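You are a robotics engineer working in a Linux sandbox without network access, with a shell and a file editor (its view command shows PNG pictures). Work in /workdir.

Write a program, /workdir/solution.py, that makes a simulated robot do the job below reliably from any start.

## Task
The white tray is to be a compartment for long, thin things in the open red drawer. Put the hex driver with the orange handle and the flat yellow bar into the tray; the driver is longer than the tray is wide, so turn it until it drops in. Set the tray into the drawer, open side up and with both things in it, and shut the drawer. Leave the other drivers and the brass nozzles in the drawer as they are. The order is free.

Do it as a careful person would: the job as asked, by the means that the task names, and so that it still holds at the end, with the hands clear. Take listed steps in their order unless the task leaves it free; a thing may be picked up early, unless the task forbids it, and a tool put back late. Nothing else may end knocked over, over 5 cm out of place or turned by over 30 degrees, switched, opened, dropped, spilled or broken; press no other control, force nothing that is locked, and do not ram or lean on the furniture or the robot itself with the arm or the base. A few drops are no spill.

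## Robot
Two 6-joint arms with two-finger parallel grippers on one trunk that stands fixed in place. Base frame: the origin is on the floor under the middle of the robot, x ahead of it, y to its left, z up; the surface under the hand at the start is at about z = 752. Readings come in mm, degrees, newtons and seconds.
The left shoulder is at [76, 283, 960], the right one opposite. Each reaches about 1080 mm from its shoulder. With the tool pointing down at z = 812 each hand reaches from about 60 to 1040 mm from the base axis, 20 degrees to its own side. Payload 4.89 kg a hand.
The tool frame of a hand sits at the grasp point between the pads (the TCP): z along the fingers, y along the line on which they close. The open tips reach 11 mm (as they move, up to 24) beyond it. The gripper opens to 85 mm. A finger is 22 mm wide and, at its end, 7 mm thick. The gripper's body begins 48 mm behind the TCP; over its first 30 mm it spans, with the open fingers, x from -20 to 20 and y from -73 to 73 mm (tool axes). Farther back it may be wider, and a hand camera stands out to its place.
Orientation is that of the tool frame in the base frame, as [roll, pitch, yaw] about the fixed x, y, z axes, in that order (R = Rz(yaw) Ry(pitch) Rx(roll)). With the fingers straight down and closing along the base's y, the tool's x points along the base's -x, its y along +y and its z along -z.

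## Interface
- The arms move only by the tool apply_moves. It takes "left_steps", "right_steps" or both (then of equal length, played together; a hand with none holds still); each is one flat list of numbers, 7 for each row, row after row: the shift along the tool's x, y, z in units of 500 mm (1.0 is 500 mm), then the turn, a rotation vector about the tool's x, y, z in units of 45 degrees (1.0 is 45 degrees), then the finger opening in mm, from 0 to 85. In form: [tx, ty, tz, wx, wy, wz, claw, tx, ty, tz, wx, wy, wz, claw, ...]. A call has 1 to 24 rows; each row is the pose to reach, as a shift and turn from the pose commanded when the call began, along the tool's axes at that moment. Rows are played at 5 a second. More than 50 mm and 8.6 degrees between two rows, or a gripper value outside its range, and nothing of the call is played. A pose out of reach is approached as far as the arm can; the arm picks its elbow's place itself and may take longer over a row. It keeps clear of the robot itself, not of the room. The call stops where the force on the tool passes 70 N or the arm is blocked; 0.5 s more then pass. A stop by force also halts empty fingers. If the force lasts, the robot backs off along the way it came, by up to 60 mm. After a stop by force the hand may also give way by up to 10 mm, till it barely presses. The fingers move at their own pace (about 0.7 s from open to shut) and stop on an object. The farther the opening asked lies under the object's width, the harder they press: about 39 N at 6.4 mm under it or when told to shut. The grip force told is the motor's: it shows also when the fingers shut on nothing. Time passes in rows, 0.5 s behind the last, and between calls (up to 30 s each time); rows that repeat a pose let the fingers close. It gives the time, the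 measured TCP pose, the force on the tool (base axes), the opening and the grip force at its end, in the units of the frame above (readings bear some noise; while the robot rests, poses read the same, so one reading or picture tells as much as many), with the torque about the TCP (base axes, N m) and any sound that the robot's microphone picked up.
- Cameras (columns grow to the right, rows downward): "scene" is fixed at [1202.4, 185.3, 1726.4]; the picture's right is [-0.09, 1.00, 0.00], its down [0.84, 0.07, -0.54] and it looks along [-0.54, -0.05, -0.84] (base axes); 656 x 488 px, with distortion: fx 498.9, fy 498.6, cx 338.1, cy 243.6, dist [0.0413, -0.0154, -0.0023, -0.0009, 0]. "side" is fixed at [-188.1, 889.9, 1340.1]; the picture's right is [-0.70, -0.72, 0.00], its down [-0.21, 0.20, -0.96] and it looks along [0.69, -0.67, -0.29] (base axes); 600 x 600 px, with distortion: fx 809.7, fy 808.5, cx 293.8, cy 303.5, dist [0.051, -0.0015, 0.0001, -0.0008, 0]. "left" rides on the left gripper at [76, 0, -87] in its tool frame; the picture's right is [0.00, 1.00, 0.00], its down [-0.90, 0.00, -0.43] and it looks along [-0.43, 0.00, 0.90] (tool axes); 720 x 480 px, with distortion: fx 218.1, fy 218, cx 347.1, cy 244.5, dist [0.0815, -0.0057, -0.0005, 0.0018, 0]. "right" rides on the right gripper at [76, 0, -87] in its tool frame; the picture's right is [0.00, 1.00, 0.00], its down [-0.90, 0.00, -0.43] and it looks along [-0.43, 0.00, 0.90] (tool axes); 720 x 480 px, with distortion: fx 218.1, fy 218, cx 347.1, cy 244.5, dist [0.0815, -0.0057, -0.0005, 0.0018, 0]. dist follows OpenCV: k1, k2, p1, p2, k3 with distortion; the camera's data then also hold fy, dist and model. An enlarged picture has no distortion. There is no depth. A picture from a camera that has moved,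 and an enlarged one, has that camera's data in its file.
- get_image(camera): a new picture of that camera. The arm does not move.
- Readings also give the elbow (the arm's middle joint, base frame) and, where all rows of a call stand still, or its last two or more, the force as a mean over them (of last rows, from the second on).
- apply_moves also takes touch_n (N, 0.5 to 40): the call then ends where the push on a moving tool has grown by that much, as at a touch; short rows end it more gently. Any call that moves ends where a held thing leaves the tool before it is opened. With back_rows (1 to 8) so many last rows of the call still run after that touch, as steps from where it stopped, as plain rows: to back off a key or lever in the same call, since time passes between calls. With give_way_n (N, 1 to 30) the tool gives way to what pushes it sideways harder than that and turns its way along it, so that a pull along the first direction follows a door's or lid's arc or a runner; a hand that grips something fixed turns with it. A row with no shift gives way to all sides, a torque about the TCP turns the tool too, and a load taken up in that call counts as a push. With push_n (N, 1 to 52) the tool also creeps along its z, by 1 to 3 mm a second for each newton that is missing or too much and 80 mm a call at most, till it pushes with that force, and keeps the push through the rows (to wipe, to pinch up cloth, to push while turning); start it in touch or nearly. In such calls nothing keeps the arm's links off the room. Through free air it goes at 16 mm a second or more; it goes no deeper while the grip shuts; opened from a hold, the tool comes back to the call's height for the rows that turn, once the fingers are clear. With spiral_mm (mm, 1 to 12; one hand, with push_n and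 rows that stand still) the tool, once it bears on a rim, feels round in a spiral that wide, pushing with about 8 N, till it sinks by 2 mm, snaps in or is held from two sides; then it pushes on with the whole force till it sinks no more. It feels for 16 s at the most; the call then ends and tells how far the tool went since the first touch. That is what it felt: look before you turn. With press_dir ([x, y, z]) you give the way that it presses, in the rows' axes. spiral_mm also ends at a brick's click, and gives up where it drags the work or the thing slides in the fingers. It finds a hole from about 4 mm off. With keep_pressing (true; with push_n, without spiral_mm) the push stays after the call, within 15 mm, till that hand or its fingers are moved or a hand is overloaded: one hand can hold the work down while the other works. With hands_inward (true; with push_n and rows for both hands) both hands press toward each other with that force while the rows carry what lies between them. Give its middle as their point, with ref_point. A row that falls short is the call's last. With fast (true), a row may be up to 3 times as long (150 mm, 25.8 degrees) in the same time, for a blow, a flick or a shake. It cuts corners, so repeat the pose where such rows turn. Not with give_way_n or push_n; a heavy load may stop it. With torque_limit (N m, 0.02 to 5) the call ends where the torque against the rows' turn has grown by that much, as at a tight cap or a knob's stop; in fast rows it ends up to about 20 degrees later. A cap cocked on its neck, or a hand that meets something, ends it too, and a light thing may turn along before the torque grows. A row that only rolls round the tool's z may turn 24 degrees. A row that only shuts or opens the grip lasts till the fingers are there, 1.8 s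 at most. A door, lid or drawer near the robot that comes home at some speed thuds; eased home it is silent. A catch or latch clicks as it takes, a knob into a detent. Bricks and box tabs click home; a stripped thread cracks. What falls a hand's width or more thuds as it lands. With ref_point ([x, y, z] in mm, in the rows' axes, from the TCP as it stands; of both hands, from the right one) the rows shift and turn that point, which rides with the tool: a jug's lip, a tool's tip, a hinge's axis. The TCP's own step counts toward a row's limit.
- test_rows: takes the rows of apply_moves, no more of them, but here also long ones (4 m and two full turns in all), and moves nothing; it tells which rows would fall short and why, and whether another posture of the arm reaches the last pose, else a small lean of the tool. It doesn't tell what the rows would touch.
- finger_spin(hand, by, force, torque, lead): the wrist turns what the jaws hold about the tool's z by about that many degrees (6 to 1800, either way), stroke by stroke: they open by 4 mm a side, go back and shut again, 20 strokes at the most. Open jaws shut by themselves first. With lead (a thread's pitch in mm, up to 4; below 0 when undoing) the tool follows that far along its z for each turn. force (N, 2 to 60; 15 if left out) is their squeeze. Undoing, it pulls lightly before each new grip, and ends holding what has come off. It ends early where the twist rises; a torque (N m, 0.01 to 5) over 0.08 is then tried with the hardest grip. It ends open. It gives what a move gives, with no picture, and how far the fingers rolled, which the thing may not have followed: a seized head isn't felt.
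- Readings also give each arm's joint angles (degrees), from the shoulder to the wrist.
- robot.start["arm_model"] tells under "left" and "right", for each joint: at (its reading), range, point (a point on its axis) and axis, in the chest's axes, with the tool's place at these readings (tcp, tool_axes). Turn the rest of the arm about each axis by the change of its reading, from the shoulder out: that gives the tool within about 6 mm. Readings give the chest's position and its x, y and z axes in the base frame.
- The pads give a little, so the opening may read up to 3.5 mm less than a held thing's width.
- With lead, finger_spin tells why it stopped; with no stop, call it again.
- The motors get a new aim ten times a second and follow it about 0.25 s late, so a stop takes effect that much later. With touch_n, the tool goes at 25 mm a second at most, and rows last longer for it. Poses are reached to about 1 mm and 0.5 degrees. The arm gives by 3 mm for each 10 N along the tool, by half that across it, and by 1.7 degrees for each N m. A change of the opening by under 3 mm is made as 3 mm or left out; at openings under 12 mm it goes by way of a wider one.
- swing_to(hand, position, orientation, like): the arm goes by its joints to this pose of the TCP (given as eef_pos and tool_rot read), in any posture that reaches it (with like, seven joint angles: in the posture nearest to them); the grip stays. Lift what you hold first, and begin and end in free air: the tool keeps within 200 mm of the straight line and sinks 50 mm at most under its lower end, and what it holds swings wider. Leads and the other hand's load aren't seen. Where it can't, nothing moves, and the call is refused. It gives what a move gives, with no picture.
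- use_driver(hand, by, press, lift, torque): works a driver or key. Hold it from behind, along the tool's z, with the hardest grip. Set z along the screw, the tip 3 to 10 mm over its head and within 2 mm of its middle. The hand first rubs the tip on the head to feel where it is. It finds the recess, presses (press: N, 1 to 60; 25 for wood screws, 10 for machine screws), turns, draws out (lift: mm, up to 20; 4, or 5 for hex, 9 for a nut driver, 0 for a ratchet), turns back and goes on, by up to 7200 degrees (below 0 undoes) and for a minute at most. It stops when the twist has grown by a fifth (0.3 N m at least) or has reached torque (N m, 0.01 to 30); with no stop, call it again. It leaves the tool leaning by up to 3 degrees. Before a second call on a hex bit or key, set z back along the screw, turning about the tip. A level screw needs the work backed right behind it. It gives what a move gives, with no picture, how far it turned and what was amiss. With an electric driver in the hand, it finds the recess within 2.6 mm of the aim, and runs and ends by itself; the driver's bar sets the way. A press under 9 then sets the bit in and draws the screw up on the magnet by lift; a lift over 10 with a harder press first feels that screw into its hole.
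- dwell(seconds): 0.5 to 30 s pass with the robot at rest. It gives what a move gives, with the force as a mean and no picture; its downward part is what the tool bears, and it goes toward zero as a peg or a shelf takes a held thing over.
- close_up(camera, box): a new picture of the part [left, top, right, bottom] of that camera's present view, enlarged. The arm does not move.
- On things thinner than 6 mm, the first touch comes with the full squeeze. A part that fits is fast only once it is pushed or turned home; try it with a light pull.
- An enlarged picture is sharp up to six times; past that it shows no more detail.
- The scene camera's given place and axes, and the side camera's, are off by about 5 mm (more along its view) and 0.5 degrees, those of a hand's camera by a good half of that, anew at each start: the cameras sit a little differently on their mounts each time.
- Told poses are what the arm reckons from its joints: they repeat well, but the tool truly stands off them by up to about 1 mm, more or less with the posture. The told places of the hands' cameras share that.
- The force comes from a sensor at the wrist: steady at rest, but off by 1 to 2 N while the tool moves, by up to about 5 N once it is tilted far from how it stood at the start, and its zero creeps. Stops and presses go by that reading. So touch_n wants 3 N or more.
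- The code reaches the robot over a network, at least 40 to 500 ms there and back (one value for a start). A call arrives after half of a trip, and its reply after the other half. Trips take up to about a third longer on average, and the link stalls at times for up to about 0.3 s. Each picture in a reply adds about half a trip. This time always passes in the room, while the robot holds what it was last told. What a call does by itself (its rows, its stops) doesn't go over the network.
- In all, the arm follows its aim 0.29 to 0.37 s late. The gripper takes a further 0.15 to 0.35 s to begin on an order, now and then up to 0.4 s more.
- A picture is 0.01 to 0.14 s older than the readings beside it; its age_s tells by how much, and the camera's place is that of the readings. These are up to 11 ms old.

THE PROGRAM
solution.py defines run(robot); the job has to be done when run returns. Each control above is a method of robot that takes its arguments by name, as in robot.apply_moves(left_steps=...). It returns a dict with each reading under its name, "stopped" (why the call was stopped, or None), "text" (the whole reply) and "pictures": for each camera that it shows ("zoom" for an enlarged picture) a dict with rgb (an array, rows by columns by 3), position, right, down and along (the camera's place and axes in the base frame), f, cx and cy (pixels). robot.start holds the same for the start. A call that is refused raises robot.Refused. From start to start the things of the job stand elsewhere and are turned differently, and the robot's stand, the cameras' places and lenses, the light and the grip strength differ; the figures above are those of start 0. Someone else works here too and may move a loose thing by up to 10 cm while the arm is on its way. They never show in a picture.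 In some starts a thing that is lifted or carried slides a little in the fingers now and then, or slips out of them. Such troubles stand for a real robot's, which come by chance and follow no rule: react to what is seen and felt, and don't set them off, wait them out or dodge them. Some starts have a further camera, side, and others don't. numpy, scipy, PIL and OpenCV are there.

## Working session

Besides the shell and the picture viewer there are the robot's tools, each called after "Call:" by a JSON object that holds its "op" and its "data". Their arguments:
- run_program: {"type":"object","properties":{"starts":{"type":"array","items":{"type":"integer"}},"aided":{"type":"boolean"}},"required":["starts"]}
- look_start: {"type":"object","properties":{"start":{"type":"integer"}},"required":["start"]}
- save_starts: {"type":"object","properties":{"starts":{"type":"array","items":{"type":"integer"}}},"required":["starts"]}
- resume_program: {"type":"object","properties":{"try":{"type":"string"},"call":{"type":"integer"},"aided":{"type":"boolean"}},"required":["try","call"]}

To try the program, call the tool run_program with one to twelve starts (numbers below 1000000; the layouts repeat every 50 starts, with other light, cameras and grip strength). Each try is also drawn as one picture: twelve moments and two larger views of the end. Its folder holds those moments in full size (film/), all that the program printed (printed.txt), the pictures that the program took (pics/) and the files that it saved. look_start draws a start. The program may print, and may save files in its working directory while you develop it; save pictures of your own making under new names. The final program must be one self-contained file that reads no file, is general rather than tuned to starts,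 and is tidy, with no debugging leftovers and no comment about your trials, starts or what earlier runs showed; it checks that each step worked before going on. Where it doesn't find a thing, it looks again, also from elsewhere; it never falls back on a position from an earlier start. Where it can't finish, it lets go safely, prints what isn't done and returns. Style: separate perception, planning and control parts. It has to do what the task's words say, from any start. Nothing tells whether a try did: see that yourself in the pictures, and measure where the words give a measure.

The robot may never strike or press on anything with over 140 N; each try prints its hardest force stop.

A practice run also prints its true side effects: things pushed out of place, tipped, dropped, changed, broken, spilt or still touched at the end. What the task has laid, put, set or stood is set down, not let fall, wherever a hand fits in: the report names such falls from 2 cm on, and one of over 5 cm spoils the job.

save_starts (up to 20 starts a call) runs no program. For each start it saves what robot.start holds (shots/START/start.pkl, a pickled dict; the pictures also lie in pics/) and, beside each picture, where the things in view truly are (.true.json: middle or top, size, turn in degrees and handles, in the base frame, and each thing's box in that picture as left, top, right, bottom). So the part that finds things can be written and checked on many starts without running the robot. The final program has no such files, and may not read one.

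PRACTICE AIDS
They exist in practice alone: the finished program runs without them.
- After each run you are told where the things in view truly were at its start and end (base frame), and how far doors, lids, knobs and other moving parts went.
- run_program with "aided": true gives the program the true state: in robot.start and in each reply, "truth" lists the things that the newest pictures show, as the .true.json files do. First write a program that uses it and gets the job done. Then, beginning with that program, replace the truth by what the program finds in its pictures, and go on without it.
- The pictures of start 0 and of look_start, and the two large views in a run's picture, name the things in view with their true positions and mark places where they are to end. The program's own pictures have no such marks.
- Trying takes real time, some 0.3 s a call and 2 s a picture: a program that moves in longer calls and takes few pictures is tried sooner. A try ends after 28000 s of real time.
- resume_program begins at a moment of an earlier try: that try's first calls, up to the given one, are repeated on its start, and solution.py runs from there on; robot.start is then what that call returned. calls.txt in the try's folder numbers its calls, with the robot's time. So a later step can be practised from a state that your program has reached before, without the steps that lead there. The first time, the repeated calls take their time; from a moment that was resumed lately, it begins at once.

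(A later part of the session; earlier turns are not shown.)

Call:
{"op": "run_program", "data": {"starts": [410,700,753,806,858,912,965,1017,1071,1124], "aided": true}}

```text
start 410: the program ran to its end; ended at 187 s after 88 calls; force stops 0; side effects: none; picture: runs/021_start410/film.png
truly, at the start (base frame, mm): hex driver middle [871.0, 290.0, 910.0], turned -42.0 degrees; white sorting tray top [1030.0, -13.0, 903.0], turned 92.0 degrees; test bar middle [811.0, -152.0, 905.0], turned 98.0 degrees; sorting tray middle [1030.0, -13.0, 911.0], turned 92.0 degrees; inside of the third island drawer top [644.0, -33.0, 752.0], turned -90.0 degrees; third island drawer middle [586.0, -33.0, 784.0], slid to 300.0 (shut 0.0, open 312.0); brass nozzle middle [597.0, -207.0, 762.0], turned -104.0 degrees; brass nozzle middle [598.0, -153.0, 762.0], turned -84.0 degrees; brass nozzle middle [599.0, -114.0, 762.0], turned -76.0 degrees; brass nozzle middle [598.0, -243.0, 762.0], turned -77.0 degrees; brass nozzle middle [598.0, -60.0, 762.0], turned -97.0 degrees
truly, at the end (base frame, mm): hex driver middle [887.0, 73.0, 765.0], turned -78.0 degrees; test bar middle [929.0, 80.0, 760.0], turned 102.0 degrees; sorting tray middle [904.0, 76.0, 763.0], turned 102.0 degrees; third island drawer middle [886.0, -33.0, 784.0], slid to -0.0 (shut 0.0, open 312.0)
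truly, parts that move: third island drawer slides from 0 (shut) to 312 (open) mm: 300 at the start, -0 to 300 on the way, -0 at the end; white printer print head slides from -90 (shut) to 90 (open) mm: 0 at the start, 0 to 0 on the way, 0 at the end; white printer gantry slides from -100 (shut) to 10 (open) mm: -0 at the start, -0 to -0 on the way, -0 at the end; white printer model dial turns from 0 (shut) to 60 (open) degrees: -0 at the start, -0 to -0 on the way, -0 at the end; white printer bed carriage slides from -50 (shut) to 30 (open) mm: -0 at the start, -0 to -0 on the way, -0 at the end; third pull-out board slides from 0 (shut) to 300 (open) mm: 0 at the start, 0 to 0 on the way, 0 at the end; second island drawer slides from 0 (shut) to 312 (open) mm: 0 at the start, 0 to 0 on the way, 0 at the end; second pull-out board slides from 0 (shut) to 300 (open) mm: 0 at the start, 0 to 0 on the way, 0 at the end
Done: both things lie in the tray, the tray is in the drawer, and the drawer is shut.
calls 88 time 186.7 cpu 25

start 700: the program ran to its end; ended at 182 s after 79 calls; force stops 0; side effects: none; picture: runs/021_start700/film.png
truly, at the start (base frame, mm): hex driver middle [1020.0, 121.0, 910.0], turned 95.0 degrees; white sorting tray top [859.0, 187.0, 903.0], turned -91.0 degrees; test bar middle [748.0, 88.0, 905.0], turned 90.0 degrees; sorting tray middle [859.0, 187.0, 911.0], turned -91.0 degrees; inside of the third island drawer top [594.0, 17.0, 752.0], turned -90.0 degrees; third island drawer middle [536.0, 17.0, 784.0], slid to 300.0 (shut 0.0, open 312.0); brass nozzle middle [548.0, -193.0, 762.0], turned -77.0 degrees; brass nozzle middle [547.0, -157.0, 762.0], turned -104.0 degrees; brass nozzle middle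 [548.0, -103.0, 762.0], turned -84.0 degrees
truly, at the end (base frame, mm): hex driver middle [872.0, 121.0, 765.0], turned 102.0 degrees; test bar middle [830.0, 110.0, 760.0], turned 102.0 degrees; sorting tray middle [855.0, 117.0, 763.0], turned -78.0 degrees; third island drawer middle [836.0, 17.0, 784.0], slid to -0.0 (shut 0.0, open 312.0)
truly, parts that move: third island drawer slides from 0 (shut) to 312 (open) mm: 300 at the start, -0 to 300 on the way, -0 at the end; white printer print head slides from -90 (shut) to 90 (open) mm: 0 at the start, 0 to 0 on the way, 0 at the end; white printer gantry slides from -100 (shut) to 10 (open) mm: -0 at the start, -0 to -0 on the way, -0 at the end; white printer model dial turns from 0 (shut) to 60 (open) degrees: -0 at the start, -0 to -0 on the way, -0 at the end; white printer bed carriage slides from -50 (shut) to 30 (open) mm: -0 at the start, -0 to -0 on the way, -0 at the end; third pull-out board slides from 0 (shut) to 300 (open) mm: 0 at the start, 0 to 0 on the way, 0 at the end; second island drawer slides from 0 (shut) to 312 (open) mm: 0 at the start, 0 to 0 on the way, 0 at the end; second pull-out board slides from 0 (shut) to 300 (open) mm: 0 at the start, 0 to 0 on the way, 0 at the end
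Setback: the driver cannot be taken as planned.
Done: both things lie in the tray, the tray is in the drawer, and the drawer is shut.
calls 79 time 181.8 cpu 24

start 753: the program ran to its end; ended at 458 s after 196 calls; force stops 0; side effects: none; picture: runs/021_start753/film.png
truly, at the start (base frame, mm): hex driver middle [729.0, 203.0, 910.0], turned 75.0 degrees; white sorting tray top [908.0, -34.0, 903.0], turned -125.0 degrees; test bar middle [692.0, -287.0, 905.0], turned 85.0 degrees; sorting tray middle [908.0, -34.0, 911.0], turned -125.0 degrees; inside of the third island drawer top [544.0, -33.0, 752.0], turned -90.0 degrees; third island drawer middle [486.0, -33.0, 784.0], slid to 300.0 (shut 0.0, open 312.0); hex driver middle [597.0, 82.0, 762.0], turned -77.0 degrees; brass nozzle middle [498.0, -243.0, 762.0], turned -77.0 degrees; brass nozzle middle [497.0, -207.0, 762.0], turned -104.0 degrees; hex driver middle [406.0, 87.0, 762.0], turned -78.0 degrees; brass nozzle middle [498.0, -153.0, 762.0], turned -84.0 degrees; brass nozzle middle [499.0, -114.0, 762.0], turned -76.0 degrees; brass nozzle middle [498.0, -60.0, 762.0], turned -97.0 degrees
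truly, at the end (base frame, mm): hex driver middle [813.0, 50.0, 923.0], turned 55.0 degrees; white sorting tray top [827.0, 39.0, 913.0], turned -125.0 degrees; sorting tray middle [827.0, 39.0, 921.0], turned -125.0 degrees; inside of the third island drawer top [544.0, -33.0, 752.0], turned -90.0 degrees; third island drawer middle [486.0, -33.0, 784.0], slid to 300.0 (shut 0.0, open 312.0)
truly, parts that move: third island drawer slides from 0 (shut) to 312 (open) mm: 300 at the start, 300 to 300 on the way, 300 at the end; white printer gantry slides from -100 (shut) to 10 (open) mm: -0 at the start, -0 to -0 on the way, -0 at the end; white printer model dial turns from 0 (shut) to 60 (open) degrees: -0 at the start, -0 to -0 on the way, -0 at the end; white printer bed carriage slides from -50 (shut) to 30 (open) mm: -0 at the start, -0 to -0 on the way, -0 at the end; third pull-out board slides from 0 (shut) to 300 (open) mm: 0 at the start, 0 to 0 on the way, 0 at the end; fourth island drawer slides from 0 (shut) to 312 (open) mm: 0 at the start, 0 to 0 on the way, 0 at the end; white printer home button slides from 0 (shut) to 3 (open) mm: -0 at the start, -0 to -0 on the way, -0 at the end; white printer load and eject button slides from 0 (shut) to 3 (open) mm: -0 at the start, -0 to -0 on the way, -0 at the end
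Setback: the bar cannot be brought to its place.
Setback: the right hand did not get through (stopped in row 4 (right hand): the held thing left the tool; the commanded pose is now the measured one).
Setback: the bar cannot be brought to its place.
Setback: the bar cannot be brought to its place.
Setback: the bar cannot be brought to its place.
Gave up: the bar was not found. Not done: the driver is not in the tray; the bar is not in the tray; the tray is not in the drawer; the drawer is not shut.
calls 196 time 457.7 cpu 100

start 806: the program ran to its end; ended at 161 s after 75 calls; force stops 0; side effects: none; picture: runs/021_start806/film.png
truly, at the start (base frame, mm): hex driver middle [719.0, 183.0, 910.0], turned -2.0 degrees; white sorting tray top [727.0, 52.0, 903.0], turned 37.0 degrees; test bar middle [885.0, -172.0, 905.0], turned 28.0 degrees; sorting tray middle [727.0, 52.0, 911.0], turned 37.0 degrees; inside of the third island drawer top [544.0, 117.0, 752.0], turned -90.0 degrees; third island drawer middle [486.0, 117.0, 784.0], slid to 300.0 (shut 0.0, open 312.0); brass nozzle middle [498.0, -93.0, 762.0], turned -77.0 degrees; brass nozzle middle [497.0, -57.0, 762.0], turned -104.0 degrees; brass nozzle middle [498.0, -3.0, 762.0], turned -84.0 degrees; hex driver middle [597.0, 232.0, 762.0], turned -77.0 degrees; brass nozzle middle [499.0, 36.0, 762.0], turned -76.0 degrees
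truly, at the end (base frame, mm): hex driver middle [815.0, 241.0, 765.0], turned 102.0 degrees; test bar middle [773.0, 230.0, 760.0], turned 102.0 degrees; sorting tray middle [797.0, 237.0, 763.0], turned 102.0 degrees; third island drawer middle [786.0, 117.0, 784.0], slid to -0.0 (shut 0.0, open 312.0)
truly, parts that move: third island drawer slides from 0 (shut) to 312 (open) mm: 300 at the start, -0 to 300 on the way, -0 at the end; white printer model dial turns from 0 (shut) to 60 (open) degrees: -0 at the start, -0 to -0 on the way, -0 at the end; white printer print head slides from -90 (shut) to 90 (open) mm: 0 at the start, 0 to 0 on the way, 0 at the end; white printer gantry slides from -100 (shut) to 10 (open) mm: -0 at the start, -0 to -0 on the way, -0 at the end; white printer bed carriage slides from -50 (shut) to 30 (open) mm: -0 at the start, -0 to -0 on the way, -0 at the end; white printer home button slides from 0 (shut) to 3 (open) mm: -0 at the start, -0 to -0 on the way, -0 at the end; third pull-out board slides from 0 (shut) to 300 (open) mm: 0 at the start, 0 to 0 on the way, 0 at the end; white printer load and eject button slides from 0 (shut) to 3 (open) mm: -0 at the start, -0 to -0 on the way, -0 at the end
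Setback: the bar cannot be taken as planned.
Done: both things lie in the tray, the tray is in the drawer, and the drawer is shut.
calls 75 time 160.4 cpu 24

start 858: the program ran to its end; ended at 175 s after 77 calls; force stops 0; side effects: none; picture: runs/021_start858/film.png
truly, at the start (base frame, mm): hex driver middle [689.0, 94.0, 910.0], turned -118.0 degrees; white sorting tray top [925.0, -45.0, 903.0], turned 138.0 degrees; test bar middle [746.0, -154.0, 905.0], turned -70.0 degrees; sorting tray middle [925.0, -45.0, 911.0], turned 138.0 degrees; inside of the third island drawer top [544.0, -83.0, 752.0], turned -90.0 degrees; third island drawer middle [486.0, -83.0, 784.0], slid to 300.0 (shut 0.0, open 312.0); hex driver middle [597.0, 32.0, 762.0], turned -77.0 degrees; hex driver middle [406.0, 37.0, 762.0], turned -78.0 degrees; printed cube middle [878.0, 210.0, 914.0], turned 0.0 degrees; brass nozzle middle [497.0, -257.0, 762.0], turned -104.0 degrees; brass nozzle middle [498.0, -293.0, 762.0], turned -77.0 degrees; brass nozzle middle [498.0, -203.0, 762.0], turned -84.0 degrees; brass nozzle middle [499.0, -164.0, 762.0], turned -76.0 degrees; brass nozzle middle [498.0, -110.0, 762.0], turned -97.0 degrees
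truly, at the end (base frame, mm): hex driver middle [819.0, 34.0, 765.0], turned -79.0 degrees; test bar middle [779.0, 22.0, 760.0], turned -79.0 degrees; sorting tray middle [803.0, 28.0, 763.0], turned 101.0 degrees; third island drawer middle [786.0, -83.0, 784.0], slid to -0.0 (shut 0.0, open 312.0)
truly, parts that move: third island drawer slides from 0 (shut) to 312 (open) mm: 300 at the start, -0 to 300 on the way, -0 at the end; white printer print head slides from -90 (shut) to 90 (open) mm: 0 at the start, 0 to 0 on the way, 0 at the end; white printer gantry slides from -100 (shut) to 10 (open) mm: -0 at the start, -0 to -0 on the way, -0 at the end; white printer model dial turns from 0 (shut) to 60 (open) degrees: -0 at the start, -0 to -0 on the way, -0 at the end; white printer bed carriage slides from -50 (shut) to 30 (open) mm: -0 at the start, -0 to -0 on the way, -0 at the end; third pull-out board slides from 0 (shut) to 300 (open) mm: 0 at the start, 0 to 0 on the way, 0 at the end; second island drawer slides from 0 (shut) to 312 (open) mm: 0 at the start, 0 to 0 on the way, 0 at the end
Done: both things lie in the tray, the tray is in the drawer, and the drawer is shut.
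calls 77 time 174.8 cpu 23

start 912: the program ran to its end; ended at 208 s after 84 calls; force stops 0; side effects: none; picture: runs/021_start912/film.png
truly, at the start (base frame, mm): hex driver middle [849.0, 193.0, 910.0], turned -64.0 degrees; white sorting tray top [1011.0, 71.0, 903.0], turned 75.0 degrees; test bar middle [803.0, -222.0, 905.0], turned -95.0 degrees; sorting tray middle [1011.0, 71.0, 911.0], turned 75.0 degrees; inside of the third island drawer top [644.0, 17.0, 752.0], turned -90.0 degrees; third island drawer middle [586.0, 17.0, 784.0], slid to 300.0 (shut 0.0, open 312.0); hex driver middle [506.0, 137.0, 762.0], turned -78.0 degrees; hex driver middle [697.0, 132.0, 762.0], turned -77.0 degrees; brass nozzle middle [598.0, -193.0, 762.0], turned -77.0 degrees; brass nozzle middle [597.0, -157.0, 762.0], turned -104.0 degrees; brass nozzle middle [598.0, -103.0, 762.0], turned -84.0 degrees; brass nozzle middle [599.0, -64.0, 762.0], turned -76.0 degrees
truly, at the end (base frame, mm): hex driver middle [888.0, 124.0, 765.0], turned -78.0 degrees; test bar middle [929.0, 130.0, 760.0], turned -78.0 degrees; sorting tray middle [904.0, 125.0, 763.0], turned 102.0 degrees; third island drawer middle [886.0, 17.0, 784.0], slid to -0.0 (shut 0.0, open 312.0)
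truly, parts that move: third island drawer slides from 0 (shut) to 312 (open) mm: 300 at the start, -0 to 300 on the way, -0 at the end; white printer model dial turns from 0 (shut) to 60 (open) degrees: -0 at the start, -0 to -0 on the way, -0 at the end; white printer print head slides from -90 (shut) to 90 (open) mm: 0 at the start, 0 to 0 on the way, 0 at the end; white printer gantry slides from -100 (shut) to 10 (open) mm: -0 at the start, -0 to -0 on the way, -0 at the end; white printer bed carriage slides from -50 (shut) to 30 (open) mm: -0 at the start, -0 to -0 on the way, -0 at the end; third pull-out board slides from 0 (shut) to 300 (open) mm: 0 at the start, 0 to 0 on the way, 0 at the end; second island drawer slides from 0 (shut) to 312 (open) mm: 0 at the start, 0 to 0 on the way, 0 at the end; white printer home button slides from 0 (shut) to 3 (open) mm: -0 at the start, -0 to -0 on the way, -0 at the end
Done: both things lie in the tray, the tray is in the drawer, and the drawer is shut.
calls 84 time 208.3 cpu 25

start 965: the program ran to its end; ended at 185 s after 78 calls; force stops 0; side effects: none; picture: runs/021_start965/film.png
truly, at the start (base frame, mm): hex driver middle [641.0, 134.0, 910.0], turned 178.0 degrees; white sorting tray top [794.0, -12.0, 903.0], turned -155.0 degrees; test bar middle [799.0, -326.0, 905.0], turned -167.0 degrees; sorting tray middle [794.0, -12.0, 911.0], turned -155.0 degrees; inside of the third island drawer top [494.0, -33.0, 752.0], turned -90.0 degrees; third island drawer middle [436.0, -33.0, 784.0], slid to 300.0 (shut 0.0, open 312.0); white printer gantry middle [958.0, -425.0, 1232.0], slid to -0.0 (shut -100.0, open 10.0); white printer print head middle [955.0, -425.0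, 1249.0], slid to 0.0 (shut -90.0, open 90.0); white printer model dial middle [915.0, -275.0, 940.0], turned to -0.0 degrees (shut 0.0, open 60.0); white printer build plate middle [973.0, -425.0, 1057.0], turned -90.0 degrees; white printer bed carriage middle [973.0, -425.0, 1021.0], slid to -0.0 (shut -50.0, open 30.0); brass nozzle middle [448.0, -243.0, 762.0], turned -77.0 degrees; brass nozzle middle [447.0, -207.0, 762.0], turned -104.0 degrees; hex driver middle [547.0, 82.0, 762.0], turned -77.0 degrees
truly, at the end (base frame, mm): hex driver middle [739.0, 68.0, 765.0], turned -78.0 degrees; test bar middle [781.0, 74.0, 760.0], turned -79.0 degrees; sorting tray middle [756.0, 74.0, 763.0], turned -78.0 degrees; third island drawer middle [736.0, -33.0, 784.0], slid to -0.0 (shut 0.0, open 312.0)
truly, parts that move: third island drawer slides from 0 (shut) to 312 (open) mm: 300 at the start, -0 to 300 on the way, -0 at the end; white printer gantry slides from -100 (shut) to 10 (open) mm: -0 at the start, -0 to -0 on the way, -0 at the end; white printer print head slides from -90 (shut) to 90 (open) mm: 0 at the start, 0 to 0 on the way, 0 at the end; white printer model dial turns from 0 (shut) to 60 (open) degrees: -0 at the start, -0 to -0 on the way, -0 at the end; white printer bed carriage slides from -50 (shut) to 30 (open) mm: -0 at the start, -0 to -0 on the way, -0 at the end; white printer home button slides from 0 (shut) to 3 (open) mm: -0 at the start, -0 to -0 on the way, -0 at the end; fourth island drawer slides from 0 (shut) to 312 (open) mm: 0 at the start, 0 to 0 on the way, 0 at the end; white printer load and eject button slides from 0 (shut) to 3 (open) mm: -0 at the start, -0 to -0 on the way, -0 at the end
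Done: both things lie in the tray, the tray is in the drawer, and the drawer is shut.
calls 78 time 185.0 cpu 24

start 1017: the program ran to its end; ended at 190 s after 84 calls; force stops 0; side effects: none; picture: runs/021_start1017/film.png
truly, at the start (base frame, mm): hex driver middle [944.0, 99.0, 910.0], turned -66.0 degrees; white sorting tray top [748.0, 62.0, 903.0], turned 164.0 degrees; test bar middle [774.0, -301.0, 905.0], turned -21.0 degrees; sorting tray middle [748.0, 62.0, 911.0], turned 164.0 degrees; inside of the third island drawer top [544.0, -33.0, 752.0], turned -90.0 degrees; third island drawer middle [486.0, -33.0, 784.0], slid to 300.0 (shut 0.0, open 312.0); hex driver middle [597.0, 82.0, 762.0], turned -77.0 degrees; brass nozzle middle [497.0, -207.0, 762.0], turned -104.0 degrees; brass nozzle middle [498.0, -243.0, 762.0], turned -77.0 degrees; hex driver middle [406.0, 87.0, 762.0], turned -78.0 degrees
truly, at the end (base frame, mm): hex driver middle [786.0, 79.0, 765.0], turned -77.0 degrees; test bar middle [827.0, 90.0, 760.0], turned -77.0 degrees; sorting tray middle [804.0, 79.0, 763.0], turned 102.0 degrees; third island drawer middle [786.0, -33.0, 784.0], slid to -0.0 (shut 0.0, open 312.0)
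truly, parts that move: third island drawer slides from 0 (shut) to 312 (open) mm: 300 at the start, -0 to 300 on the way, -0 at the end; white printer gantry slides from -100 (shut) to 10 (open) mm: -0 at the start, -0 to -0 on the way, -0 at the end; white printer model dial turns from 0 (shut) to 60 (open) degrees: -0 at the start, -0 to -0 on the way, -0 at the end; white printer bed carriage slides from -50 (shut) to 30 (open) mm: -0 at the start, -0 to -0 on the way, -0 at the end; third pull-out board slides from 0 (shut) to 300 (open) mm: 0 at the start, 0 to 0 on the way, 0 at the end; fourth island drawer slides from 0 (shut) to 312 (open) mm: 0 at the start, 0 to 0 on the way, 0 at the end; white printer home button slides from 0 (shut) to 3 (open) mm: -0 at the start, -0 to -0 on the way, -0 at the end; white printer load and eject button slides from 0 (shut) to 3 (open) mm: -0 at the start, -0 to -0 on the way, -0 at the end
Setback: the fingers missed the bar.
Done: both things lie in the tray, the tray is in the drawer, and the drawer is shut.
calls 84 time 189.9 cpu 26

start 1071: the program ran to its end; ended at 197 s after 84 calls; force stops 0; side effects: none; picture: runs/021_start1071/film.png
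truly, at the start (base frame, mm): hex driver middle [965.0, 394.0, 910.0], turned -67.0 degrees; white sorting tray top [967.0, 14.0, 903.0], turned 76.0 degrees; test bar middle [816.0, -50.0, 905.0], turned 112.0 degrees; sorting tray middle [967.0, 14.0, 911.0], turned 76.0 degrees; inside of the third island drawer top [644.0, -33.0, 752.0], turned -90.0 degrees; third island drawer middle [586.0, -33.0, 784.0], slid to 300.0 (shut 0.0, open 312.0); brass nozzle middle [598.0, -243.0, 762.0], turned -77.0 degrees; brass nozzle middle [597.0, -207.0, 762.0], turned -104.0 degrees; brass nozzle middle [598.0, -153.0, 762.0], turned -84.0 degrees; brass nozzle middle [599.0, -114.0, 762.0], turned -76.0 degrees; brass nozzle middle [598.0, -60.0, 762.0], turned -97.0 degrees
truly, at the end (base frame, mm): hex driver middle [890.0, 55.0, 765.0], turned -78.0 degrees; test bar middle [931.0, 62.0, 760.0], turned 102.0 degrees; sorting tray middle [907.0, 58.0, 763.0], turned 102.0 degrees; third island drawer middle [886.0, -33.0, 784.0], slid to -0.0 (shut 0.0, open 312.0)
truly, parts that move: third island drawer slides from 0 (shut) to 312 (open) mm: 300 at the start, -0 to 300 on the way, -0 at the end; white printer gantry slides from -100 (shut) to 10 (open) mm: -0 at the start, -0 to -0 on the way, -0 at the end; white printer bed carriage slides from -50 (shut) to 30 (open) mm: -0 at the start, -0 to -0 on the way, -0 at the end; white printer model dial turns from 0 (shut) to 60 (open) degrees: -0 at the start, -0 to -0 on the way, -0 at the end; third pull-out board slides from 0 (shut) to 300 (open) mm: 0 at the start, 0 to 0 on the way, 0 at the end; second island drawer slides from 0 (shut) to 312 (open) mm: 0 at the start, 0 to 0 on the way, 0 at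 the end; second pull-out board slides from 0 (shut) to 300 (open) mm: 0 at the start, 0 to 0 on the way, 0 at the end
Done: both things lie in the tray, the tray is in the drawer, and the drawer is shut.
calls 84 time 196.7 cpu 24

start 1124: the program ran to its end; ended at 166 s after 71 calls; force stops 0; side effects: none; picture: runs/021_start1124/film.png
truly, at the start (base frame, mm): hex driver middle [716.0, 189.0, 910.0], turned 30.0 degrees; white sorting tray top [768.0, 28.0, 903.0], turned 3.0 degrees; test bar middle [915.0, -231.0, 905.0], turned 175.0 degrees; sorting tray middle [768.0, 28.0, 911.0], turned 3.0 degrees; inside of the third island drawer top [544.0, 17.0, 752.0], turned -90.0 degrees; third island drawer middle [486.0, 17.0, 784.0], slid to 300.0 (shut 0.0, open 312.0); hex driver middle [597.0, 132.0, 762.0], turned -77.0 degrees; hex driver middle [406.0, 137.0, 762.0], turned -78.0 degrees; brass nozzle middle [498.0, -193.0, 762.0], turned -77.0 degrees
truly, at the end (base frame, mm): hex driver middle [787.0, 117.0, 765.0], turned 101.0 degrees; test bar middle [830.0, 117.0, 760.0], turned -80.0 degrees; sorting tray middle [804.0, 120.0, 763.0], turned 102.0 degrees; third island drawer middle [786.0, 17.0, 784.0], slid to -0.0 (shut 0.0, open 312.0)
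truly, parts that move: third island drawer slides from 0 (shut) to 312 (open) mm: 300 at the start, -0 to 300 on the way, -0 at the end; white printer model dial turns from 0 (shut) to 60 (open) degrees: -0 at the start, -0 to -0 on the way, -0 at the end; white printer print head slides from -90 (shut) to 90 (open) mm: 0 at the start, 0 to 0 on the way, 0 at the end; white printer gantry slides from -100 (shut) to 10 (open) mm: -0 at the start, -0 to -0 on the way, -0 at the end; white printer bed carriage slides from -50 (shut) to 30 (open) mm: -0 at the start, -0 to -0 on the way, -0 at the end; white printer home button slides from 0 (shut) to 3 (open) mm: -0 at the start, -0 to -0 on the way, -0 at the end; third pull-out board slides from 0 (shut) to 300 (open) mm: 0 at the start, 0 to 0 on the way, 0 at the end; fourth island drawer slides from 0 (shut) to 312 (open) mm: 0 at the start, 0 to 0 on the way, 0 at the end
Setback: the bar cannot be taken as planned.
Done: both things lie in the tray, the tray is in the drawer, and the drawer is shut.
calls 71 time 166.4 cpu 23
```

```bash
cd /workdir && grep -v "shift" runs/021_start753/log.txt | cut -c1-190 | sed -n '/^MOVE/,$p' | head -110; ls runs/021_start753 | grep '^w'
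```

```text
MOVE #12 t26.2 right driver -> tray tilt 12 skew 0 cant 0 at [-22.   0.] open 37 bal 1 cost 6
   #15 settle driver [727.6 204.3 910. ] yaw 75.6 tilt 0.0  ERR [1.  1.7 0. ] yaw 0.6 tt 0 sc 0.98 sh 1.00
   #20 in hand driver [726.4 204.  945.5] yaw 75.4 tilt 0.4  ERR [ 0.9  0.8 -0.5] yaw 0.4 tt 0 moved [-0.3  0.7 -1. ]
   #22 in hand driver [894.3 -22.1 949.6] yaw 55.4 tilt 0.6  ERR [ 1.2  1.7 -0.4] yaw 0.4 tt 1 moved [ 0.3  0.1 -0.1]
   #22 settle tray [907.2 -31.9 911. ] yaw 55.6 tilt 0.0  ERR [1.3 1.8 0. ] yaw 0.6 tt 0 sc 1.00 sh 0.60
   #24 t54.6 right [878.4, -44.8, 930.9] F [0.0, 0.3, 0.2] gap 19.2 ['stopped in row 3 (right hand): TOUCH']
   #24 lower True [-0.2  0.3 -0.6]
   #27 settle tray [907.3 -32.1 911. ] yaw 55.6 tilt 0.0  ERR [1.2 1.6 0. ] yaw 0.6 tt 0 sc 1.00 sh 0.63
   #27 settle driver [892.6 -22.5 913. ] yaw 55.6 tilt 0.0  ERR [0.4 2.  0. ] yaw 0.6 tt 0 sc 0.98 sh 1.00
MOVE #27 t58.0 right bar -> tray tilt 24 skew 0 cant 0 at [4. 0.] open 34 bal 1 cost 12
   #29 settle bar [ 691.3 -284.6  905. ] yaw 85.0 tilt 0.0  ERR [2.3 0.9 0. ] yaw 0.0 tt 0 sc 1.00 sh 1.00
   #34 in hand bar [ 690.2 -285.6  941.2] yaw 85.2 tilt 0.5  ERR [ 1.4 -0.1  1.2] yaw 0.2 tt 0 moved [-1.   0.8  0.1]
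   #35 in hand bar [ 690.2 -284.7  940.1] yaw 85.2 tilt 0.3  ERR [2.3 0.  0.1] yaw 0.2 tt 0 moved [-0.   0.9 -1. ]
   #37 in hand bar [ 689.6 -284.2  941.5] yaw 85.2 tilt 0.3  ERR [1.8 0.6 0.5] yaw 0.2 tt 0 moved [-0.4 -0.1  0.5]
   #39 t76.8 right [689.3, -289.9, 928.6] F [0.0, 0.3, 0.6] gap 15.9 ['stopped in row 3 (right hand): TOUCH']
   #39 lower True [ 0.   0.2 -0. ]
Setback: the bar cannot be brought to its place.
   #43 search bar [ 688.9 -284.3  905. ] yaw 85.2 tilt 0.0  ERR [0.7 0.1 0. ] yaw 0.2 tt 0 sc 1.00 sh 1.00
   #44 settle bar [ 689.2 -284.   905. ] yaw 85.2 tilt 0.0  ERR [ 1.  -0.1  0. ] yaw 0.2 tt 0 sc 1.00 sh 1.00
MOVE #44 t84.2 right bar -> tray tilt 24 skew 0 cant 0 at [4. 0.] open 34 bal 1 cost 12
   #46 settle bar [ 688.6 -283.1  905. ] yaw 85.3 tilt 0.0  ERR [1.9 0.5 0. ] yaw 0.3 tt 0 sc 1.00 sh 1.00
   #50 t99.5 right [688.3, -289.4, 964.9] F [0.4, 0.2, -1.8] gap 0.0 ['stopped in row 4 (right hand): the held thing left the tool; the commanded pose is now the measured one']
Setback: the right hand did not get through (stopped in row 4 (right hand): the held thing left the tool; the commanded pose is now the measured one).
   #54 search bar [ 687.3 -284.1  905. ] yaw 85.5 tilt 0.0  ERR [ 0.9 -0.2  0. ] yaw 0.5 tt 0 sc 1.00 sh 1.00
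   #55 settle bar [ 687.5 -283.8  905. ] yaw 85.5 tilt 0.0  ERR [ 1.3 -0.4  0. ] yaw 0.5 tt 0 sc 1.00 sh 1.00
MOVE #55 t107.3 right bar -> tray tilt 24 skew 0 cant 0 at [4. 0.] open 34 bal 1 cost 12
   #57 settle bar [ 686.9 -283.1  905. ] yaw 85.6 tilt 0.0  ERR [1.9 0.2 0. ] yaw 0.6 tt 0 sc 1.00 sh 1.00
   #62 in hand bar [ 685.8 -282.7  939.5] yaw 85.6 tilt 0.3  ERR [ 2.3  0.4 -0.5] yaw 0.6 tt 0 moved [-0.2  0.5 -1.2]
   #63 in hand bar [ 685.7 -283.5  940.2] yaw 85.6 tilt 0.6  ERR [1.5 0.4 0.2] yaw 0.6 tt 0 moved [-1.   0.5 -0.5]
   #65 in hand bar [ 689.1 -284.5  941. ] yaw 85.6 tilt 0.3  ERR [1.5 0.  0. ] yaw 0.6 tt 1 moved [-0.1  0.3  0. ]
   #67 t128.7 right [689.6, -289.6, 928.6] F [0.2, 1.0, 0.5] gap 15.9 ['stopped in row 3 (right hand): TOUCH']
   #67 lower True [0.2 0.1 0. ]
Setback: the bar cannot be brought to its place.
   #71 search bar [ 689.5 -284.6  905. ] yaw 85.6 tilt 0.0  ERR [ 1.4 -0.4  0. ] yaw 0.6 tt 0 sc 0.99 sh 1.00
   #72 settle bar [ 689.8 -284.3  905. ] yaw 85.6 tilt 0.0  ERR [ 1.7 -0.7  0. ] yaw 0.6 tt 0 sc 1.00 sh 1.00
MOVE #72 t136.3 right bar -> tray tilt 24 skew 0 cant 0 at [ 4. -0.] open 34 bal 1 cost 12
   #74 settle bar [ 688.9 -285.8  905. ] yaw 85.5 tilt 0.0  ERR [0.2 0.1 0. ] yaw 0.5 tt 0 sc 1.00 sh 1.00
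   #79 in hand bar [ 688.  -285.3  941. ] yaw 85.9 tilt 0.2  ERR [-0.4  1.  -0. ] yaw -0.1 tt 0 moved [ 0.2  0.8 -0. ]
   #80 in hand bar [ 688.1 -285.4  941. ] yaw 85.9 tilt 0.2  ERR [-0.5  0.9 -0. ] yaw -0.1 tt 0 moved [ 0.1  0.8 -0. ]
   #82 in hand bar [ 688.8 -284.8  940.5] yaw 85.9 tilt 0.2  ERR [-0.8  0.2 -0.5] yaw -0.1 tt 0 moved [ 0.1  0.4 -0.1]
   #84 t158.1 right [689.7, -290.0, 928.0] F [0.2, 0.3, 0.2] gap 15.9 ['stopped in row 3 (right hand): TOUCH']
   #84 lower True [-0.1  0.6 -0.2]
Setback: the bar cannot be brought to its place.
   #88 search bar [ 689.7 -282.   905. ] yaw 86.1 tilt 0.0  ERR [0.9 0.3 0. ] yaw 0.1 tt 0 sc 1.00 sh 1.00
   #89 settle bar [ 690.1 -281.6  905. ] yaw 86.0 tilt 0.0  ERR [1.4 0.  0. ] yaw 0.0 tt 0 sc 1.00 sh 1.00
MOVE #89 t165.7 right bar -> tray tilt 24 skew 0 cant 0 at [4. 0.] open 34 bal 1 cost 12
   #91 settle bar [ 689.4 -281.   905. ] yaw 86.1 tilt 0.0  ERR [2.  0.7 0. ] yaw 0.1 tt 0 sc 1.00 sh 1.00
   #96 in hand bar [ 689.3 -281.   940.7] yaw 86.1 tilt 0.2  ERR [ 2.  -0.2  0.7] yaw 0.1 tt 0 moved [ 0.7  0.1 -0.3]
   #98 in hand bar [923.9 -43.8 943.1] yaw 55.7 tilt 0.2  ERR [0.9 0.7 1.1] yaw 0.7 tt 0 moved [-1.1  0.2 -1. ]
   #98 settle tray [908.  -32.2 911. ] yaw 55.7 tilt 0.0  ERR [1.5 1.  0. ] yaw 0.7 tt 0 sc 1.00 sh 0.66
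   #99 in hand bar [924.2 -43.3 943. ] yaw 55.8 tilt 0.2  ERR [ 2.3  1.3 -0.1] yaw 0.8 tt 0 moved [ 0.3  0.4 -1.4]
   #101 in hand bar [826.9  41.5 941.1] yaw 55.7 tilt 0.5  ERR [1.2 0.9 0.1] yaw 0.7 tt 0 moved [ 0.1  0.3 -0.1]
   #103 t192.7 right [823.7, 35.7, 929.6] F [-0.5, 0.0, 0.2] gap 15.9 ['stopped in row 3 (right hand): TOUCH']
   #103 lower True [ 0.  -0.2  0. ]
Setback: the bar cannot be brought to its place.
   #108 search bar [826.3  39.7 905. ] yaw 55.6 tilt 0.0  ERR [-0.6  0.4  0. ] yaw 0.6 tt 0 sc 1.00 sh 1.00
   #109 settle bar [826.7  39.8 905. ] yaw 55.6 tilt 0.0  ERR [-0.3  0.1  0. ] yaw 0.6 tt 0 sc 1.00 sh 1.00
MOVE #109 t203.3 right tray -> bench tilt 12 skew 0 cant 0 at [ 2. 58.] open 21 bal 1 cost 16
   #112 settle tray [906.1 -31.5 911. ] yaw 55.6 tilt 0.0  ERR [1. 3. 0.] yaw 0.6 tt 0 sc 0.93 sh 0.78
   #112 settle driver [891.7 -21.7 913. ] yaw 55.5 tilt 0.0  ERR [0.6 3.2 0. ] yaw 0.5 tt 0 sc 0.95 sh 1.00
   #117 in hand tray [905.8 -29.6 944.9] yaw 55.8 tilt 0.4  ERR [ 1.9  1.5 -2.1] yaw 0.8 tt 0 moved [ 1.6  1.3 -1.9]
   #119 in hand tray [825.8  42.1 946.3] yaw 55.9 tilt 0.5  ERR [ 1.6  1.4 -1.7] yaw 0.9 tt 0 moved [ 0.1  0.1 -0.2]
   #121 t230.3 right [778.1, 70.5, 940.9] F [0.1, 0.3, -1.5] gap 2.7 ['stopped in row 3 (right hand): TOUCH']
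   #122 lower False [ 0.3 -0.1 35.7]
   #123 in hand tray [827.3  42.  947.4] yaw 55.9 tilt 0.3  ERR [ 2.1  2.3 -1.5] yaw 0.9 tt 0 moved [0.2 0.2 0.4]
   #125 t235.8 right [777.0, 70.3, 940.5] F [-0.4, 0.1, -1.7] gap 2.7 ['stopped in row 3 (right hand): TOUCH']
   #125 lower True [-0.4  0.1  8.4]
   #128 settle tray [827.   42.3 918.6] yaw 55.3 tilt 0.1  ERR [ 2.7  1.8 -2.4] yaw 0.3 tt 0 sc 0.99 sh 0.84
   #128 settle driver [807.5  48.8 927.8] yaw 52.8 tilt 8.2  ERR [-4.7  4.1  3.9] yaw -2.2 tt 0 sc 0.92 sh 1.00
MOVE #128 t239.4 right driver -> tray tilt 35 skew 0 cant 0 at [-19.   0.] open 37 bal 1 cost 22
   #130 settle driver [812.3  53.9 920.7] yaw 55.2 tilt 0.2  ERR [ 2.8  2.7 -2.3] yaw 0.2 tt 0 sc 0.98 sh 1.00
Setback: the driver cannot be taken as planned.
MOVE #130 t271.3 left tray -> drawer tilt 0 skew 0 cant 0 at [ 0. 58.] open 21 bal 1 cost 12
   #133 settle tray [828.2  39.2 919.7] yaw 55.1 tilt 0.2  ERR [ 0.8 -0.8 -1.3] yaw 0.1 tt 0 sc 1.00 sh 0.80
   #133 settle driver [812.1  49.3 924.8] yaw 54.3 tilt 7.1  ERR [-1.1  0.1  1.8] yaw -0.7 tt 0 sc 0.94 sh 1.00
   #133 settle bar none
   #134 search bar none
   #136 search bar none
Setback: the bar cannot be seen where expected.
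   #138 search bar none
   #139 search bar none
   #140 search bar none
   #141 search bar none
   #142 search bar none
   #144 search bar none
   #147 search bar none
   #149 search bar none
   #153 search bar none
   #157 search bar none
   #160 search bar none
   #164 search bar none
   #168 search bar none
   #171 search bar none
   #174 search bar none
   #176 search bar none
   #180 search bar none
   #185 search bar none
   #189 search bar none
   #192 search bar none
   #195 search bar none
Gave up: the bar was not found. Not done: the driver is not in the tray; the bar is not in the tray; the tray is not in the drawer; the drawer is not shut.
calls 196 time 457.7 cpu 100
w012.pkl
w027.pkl
w044.pkl
w055.pkl
w072.pkl
w089.pkl
w109.pkl
w128.pkl
w130.pkl
```

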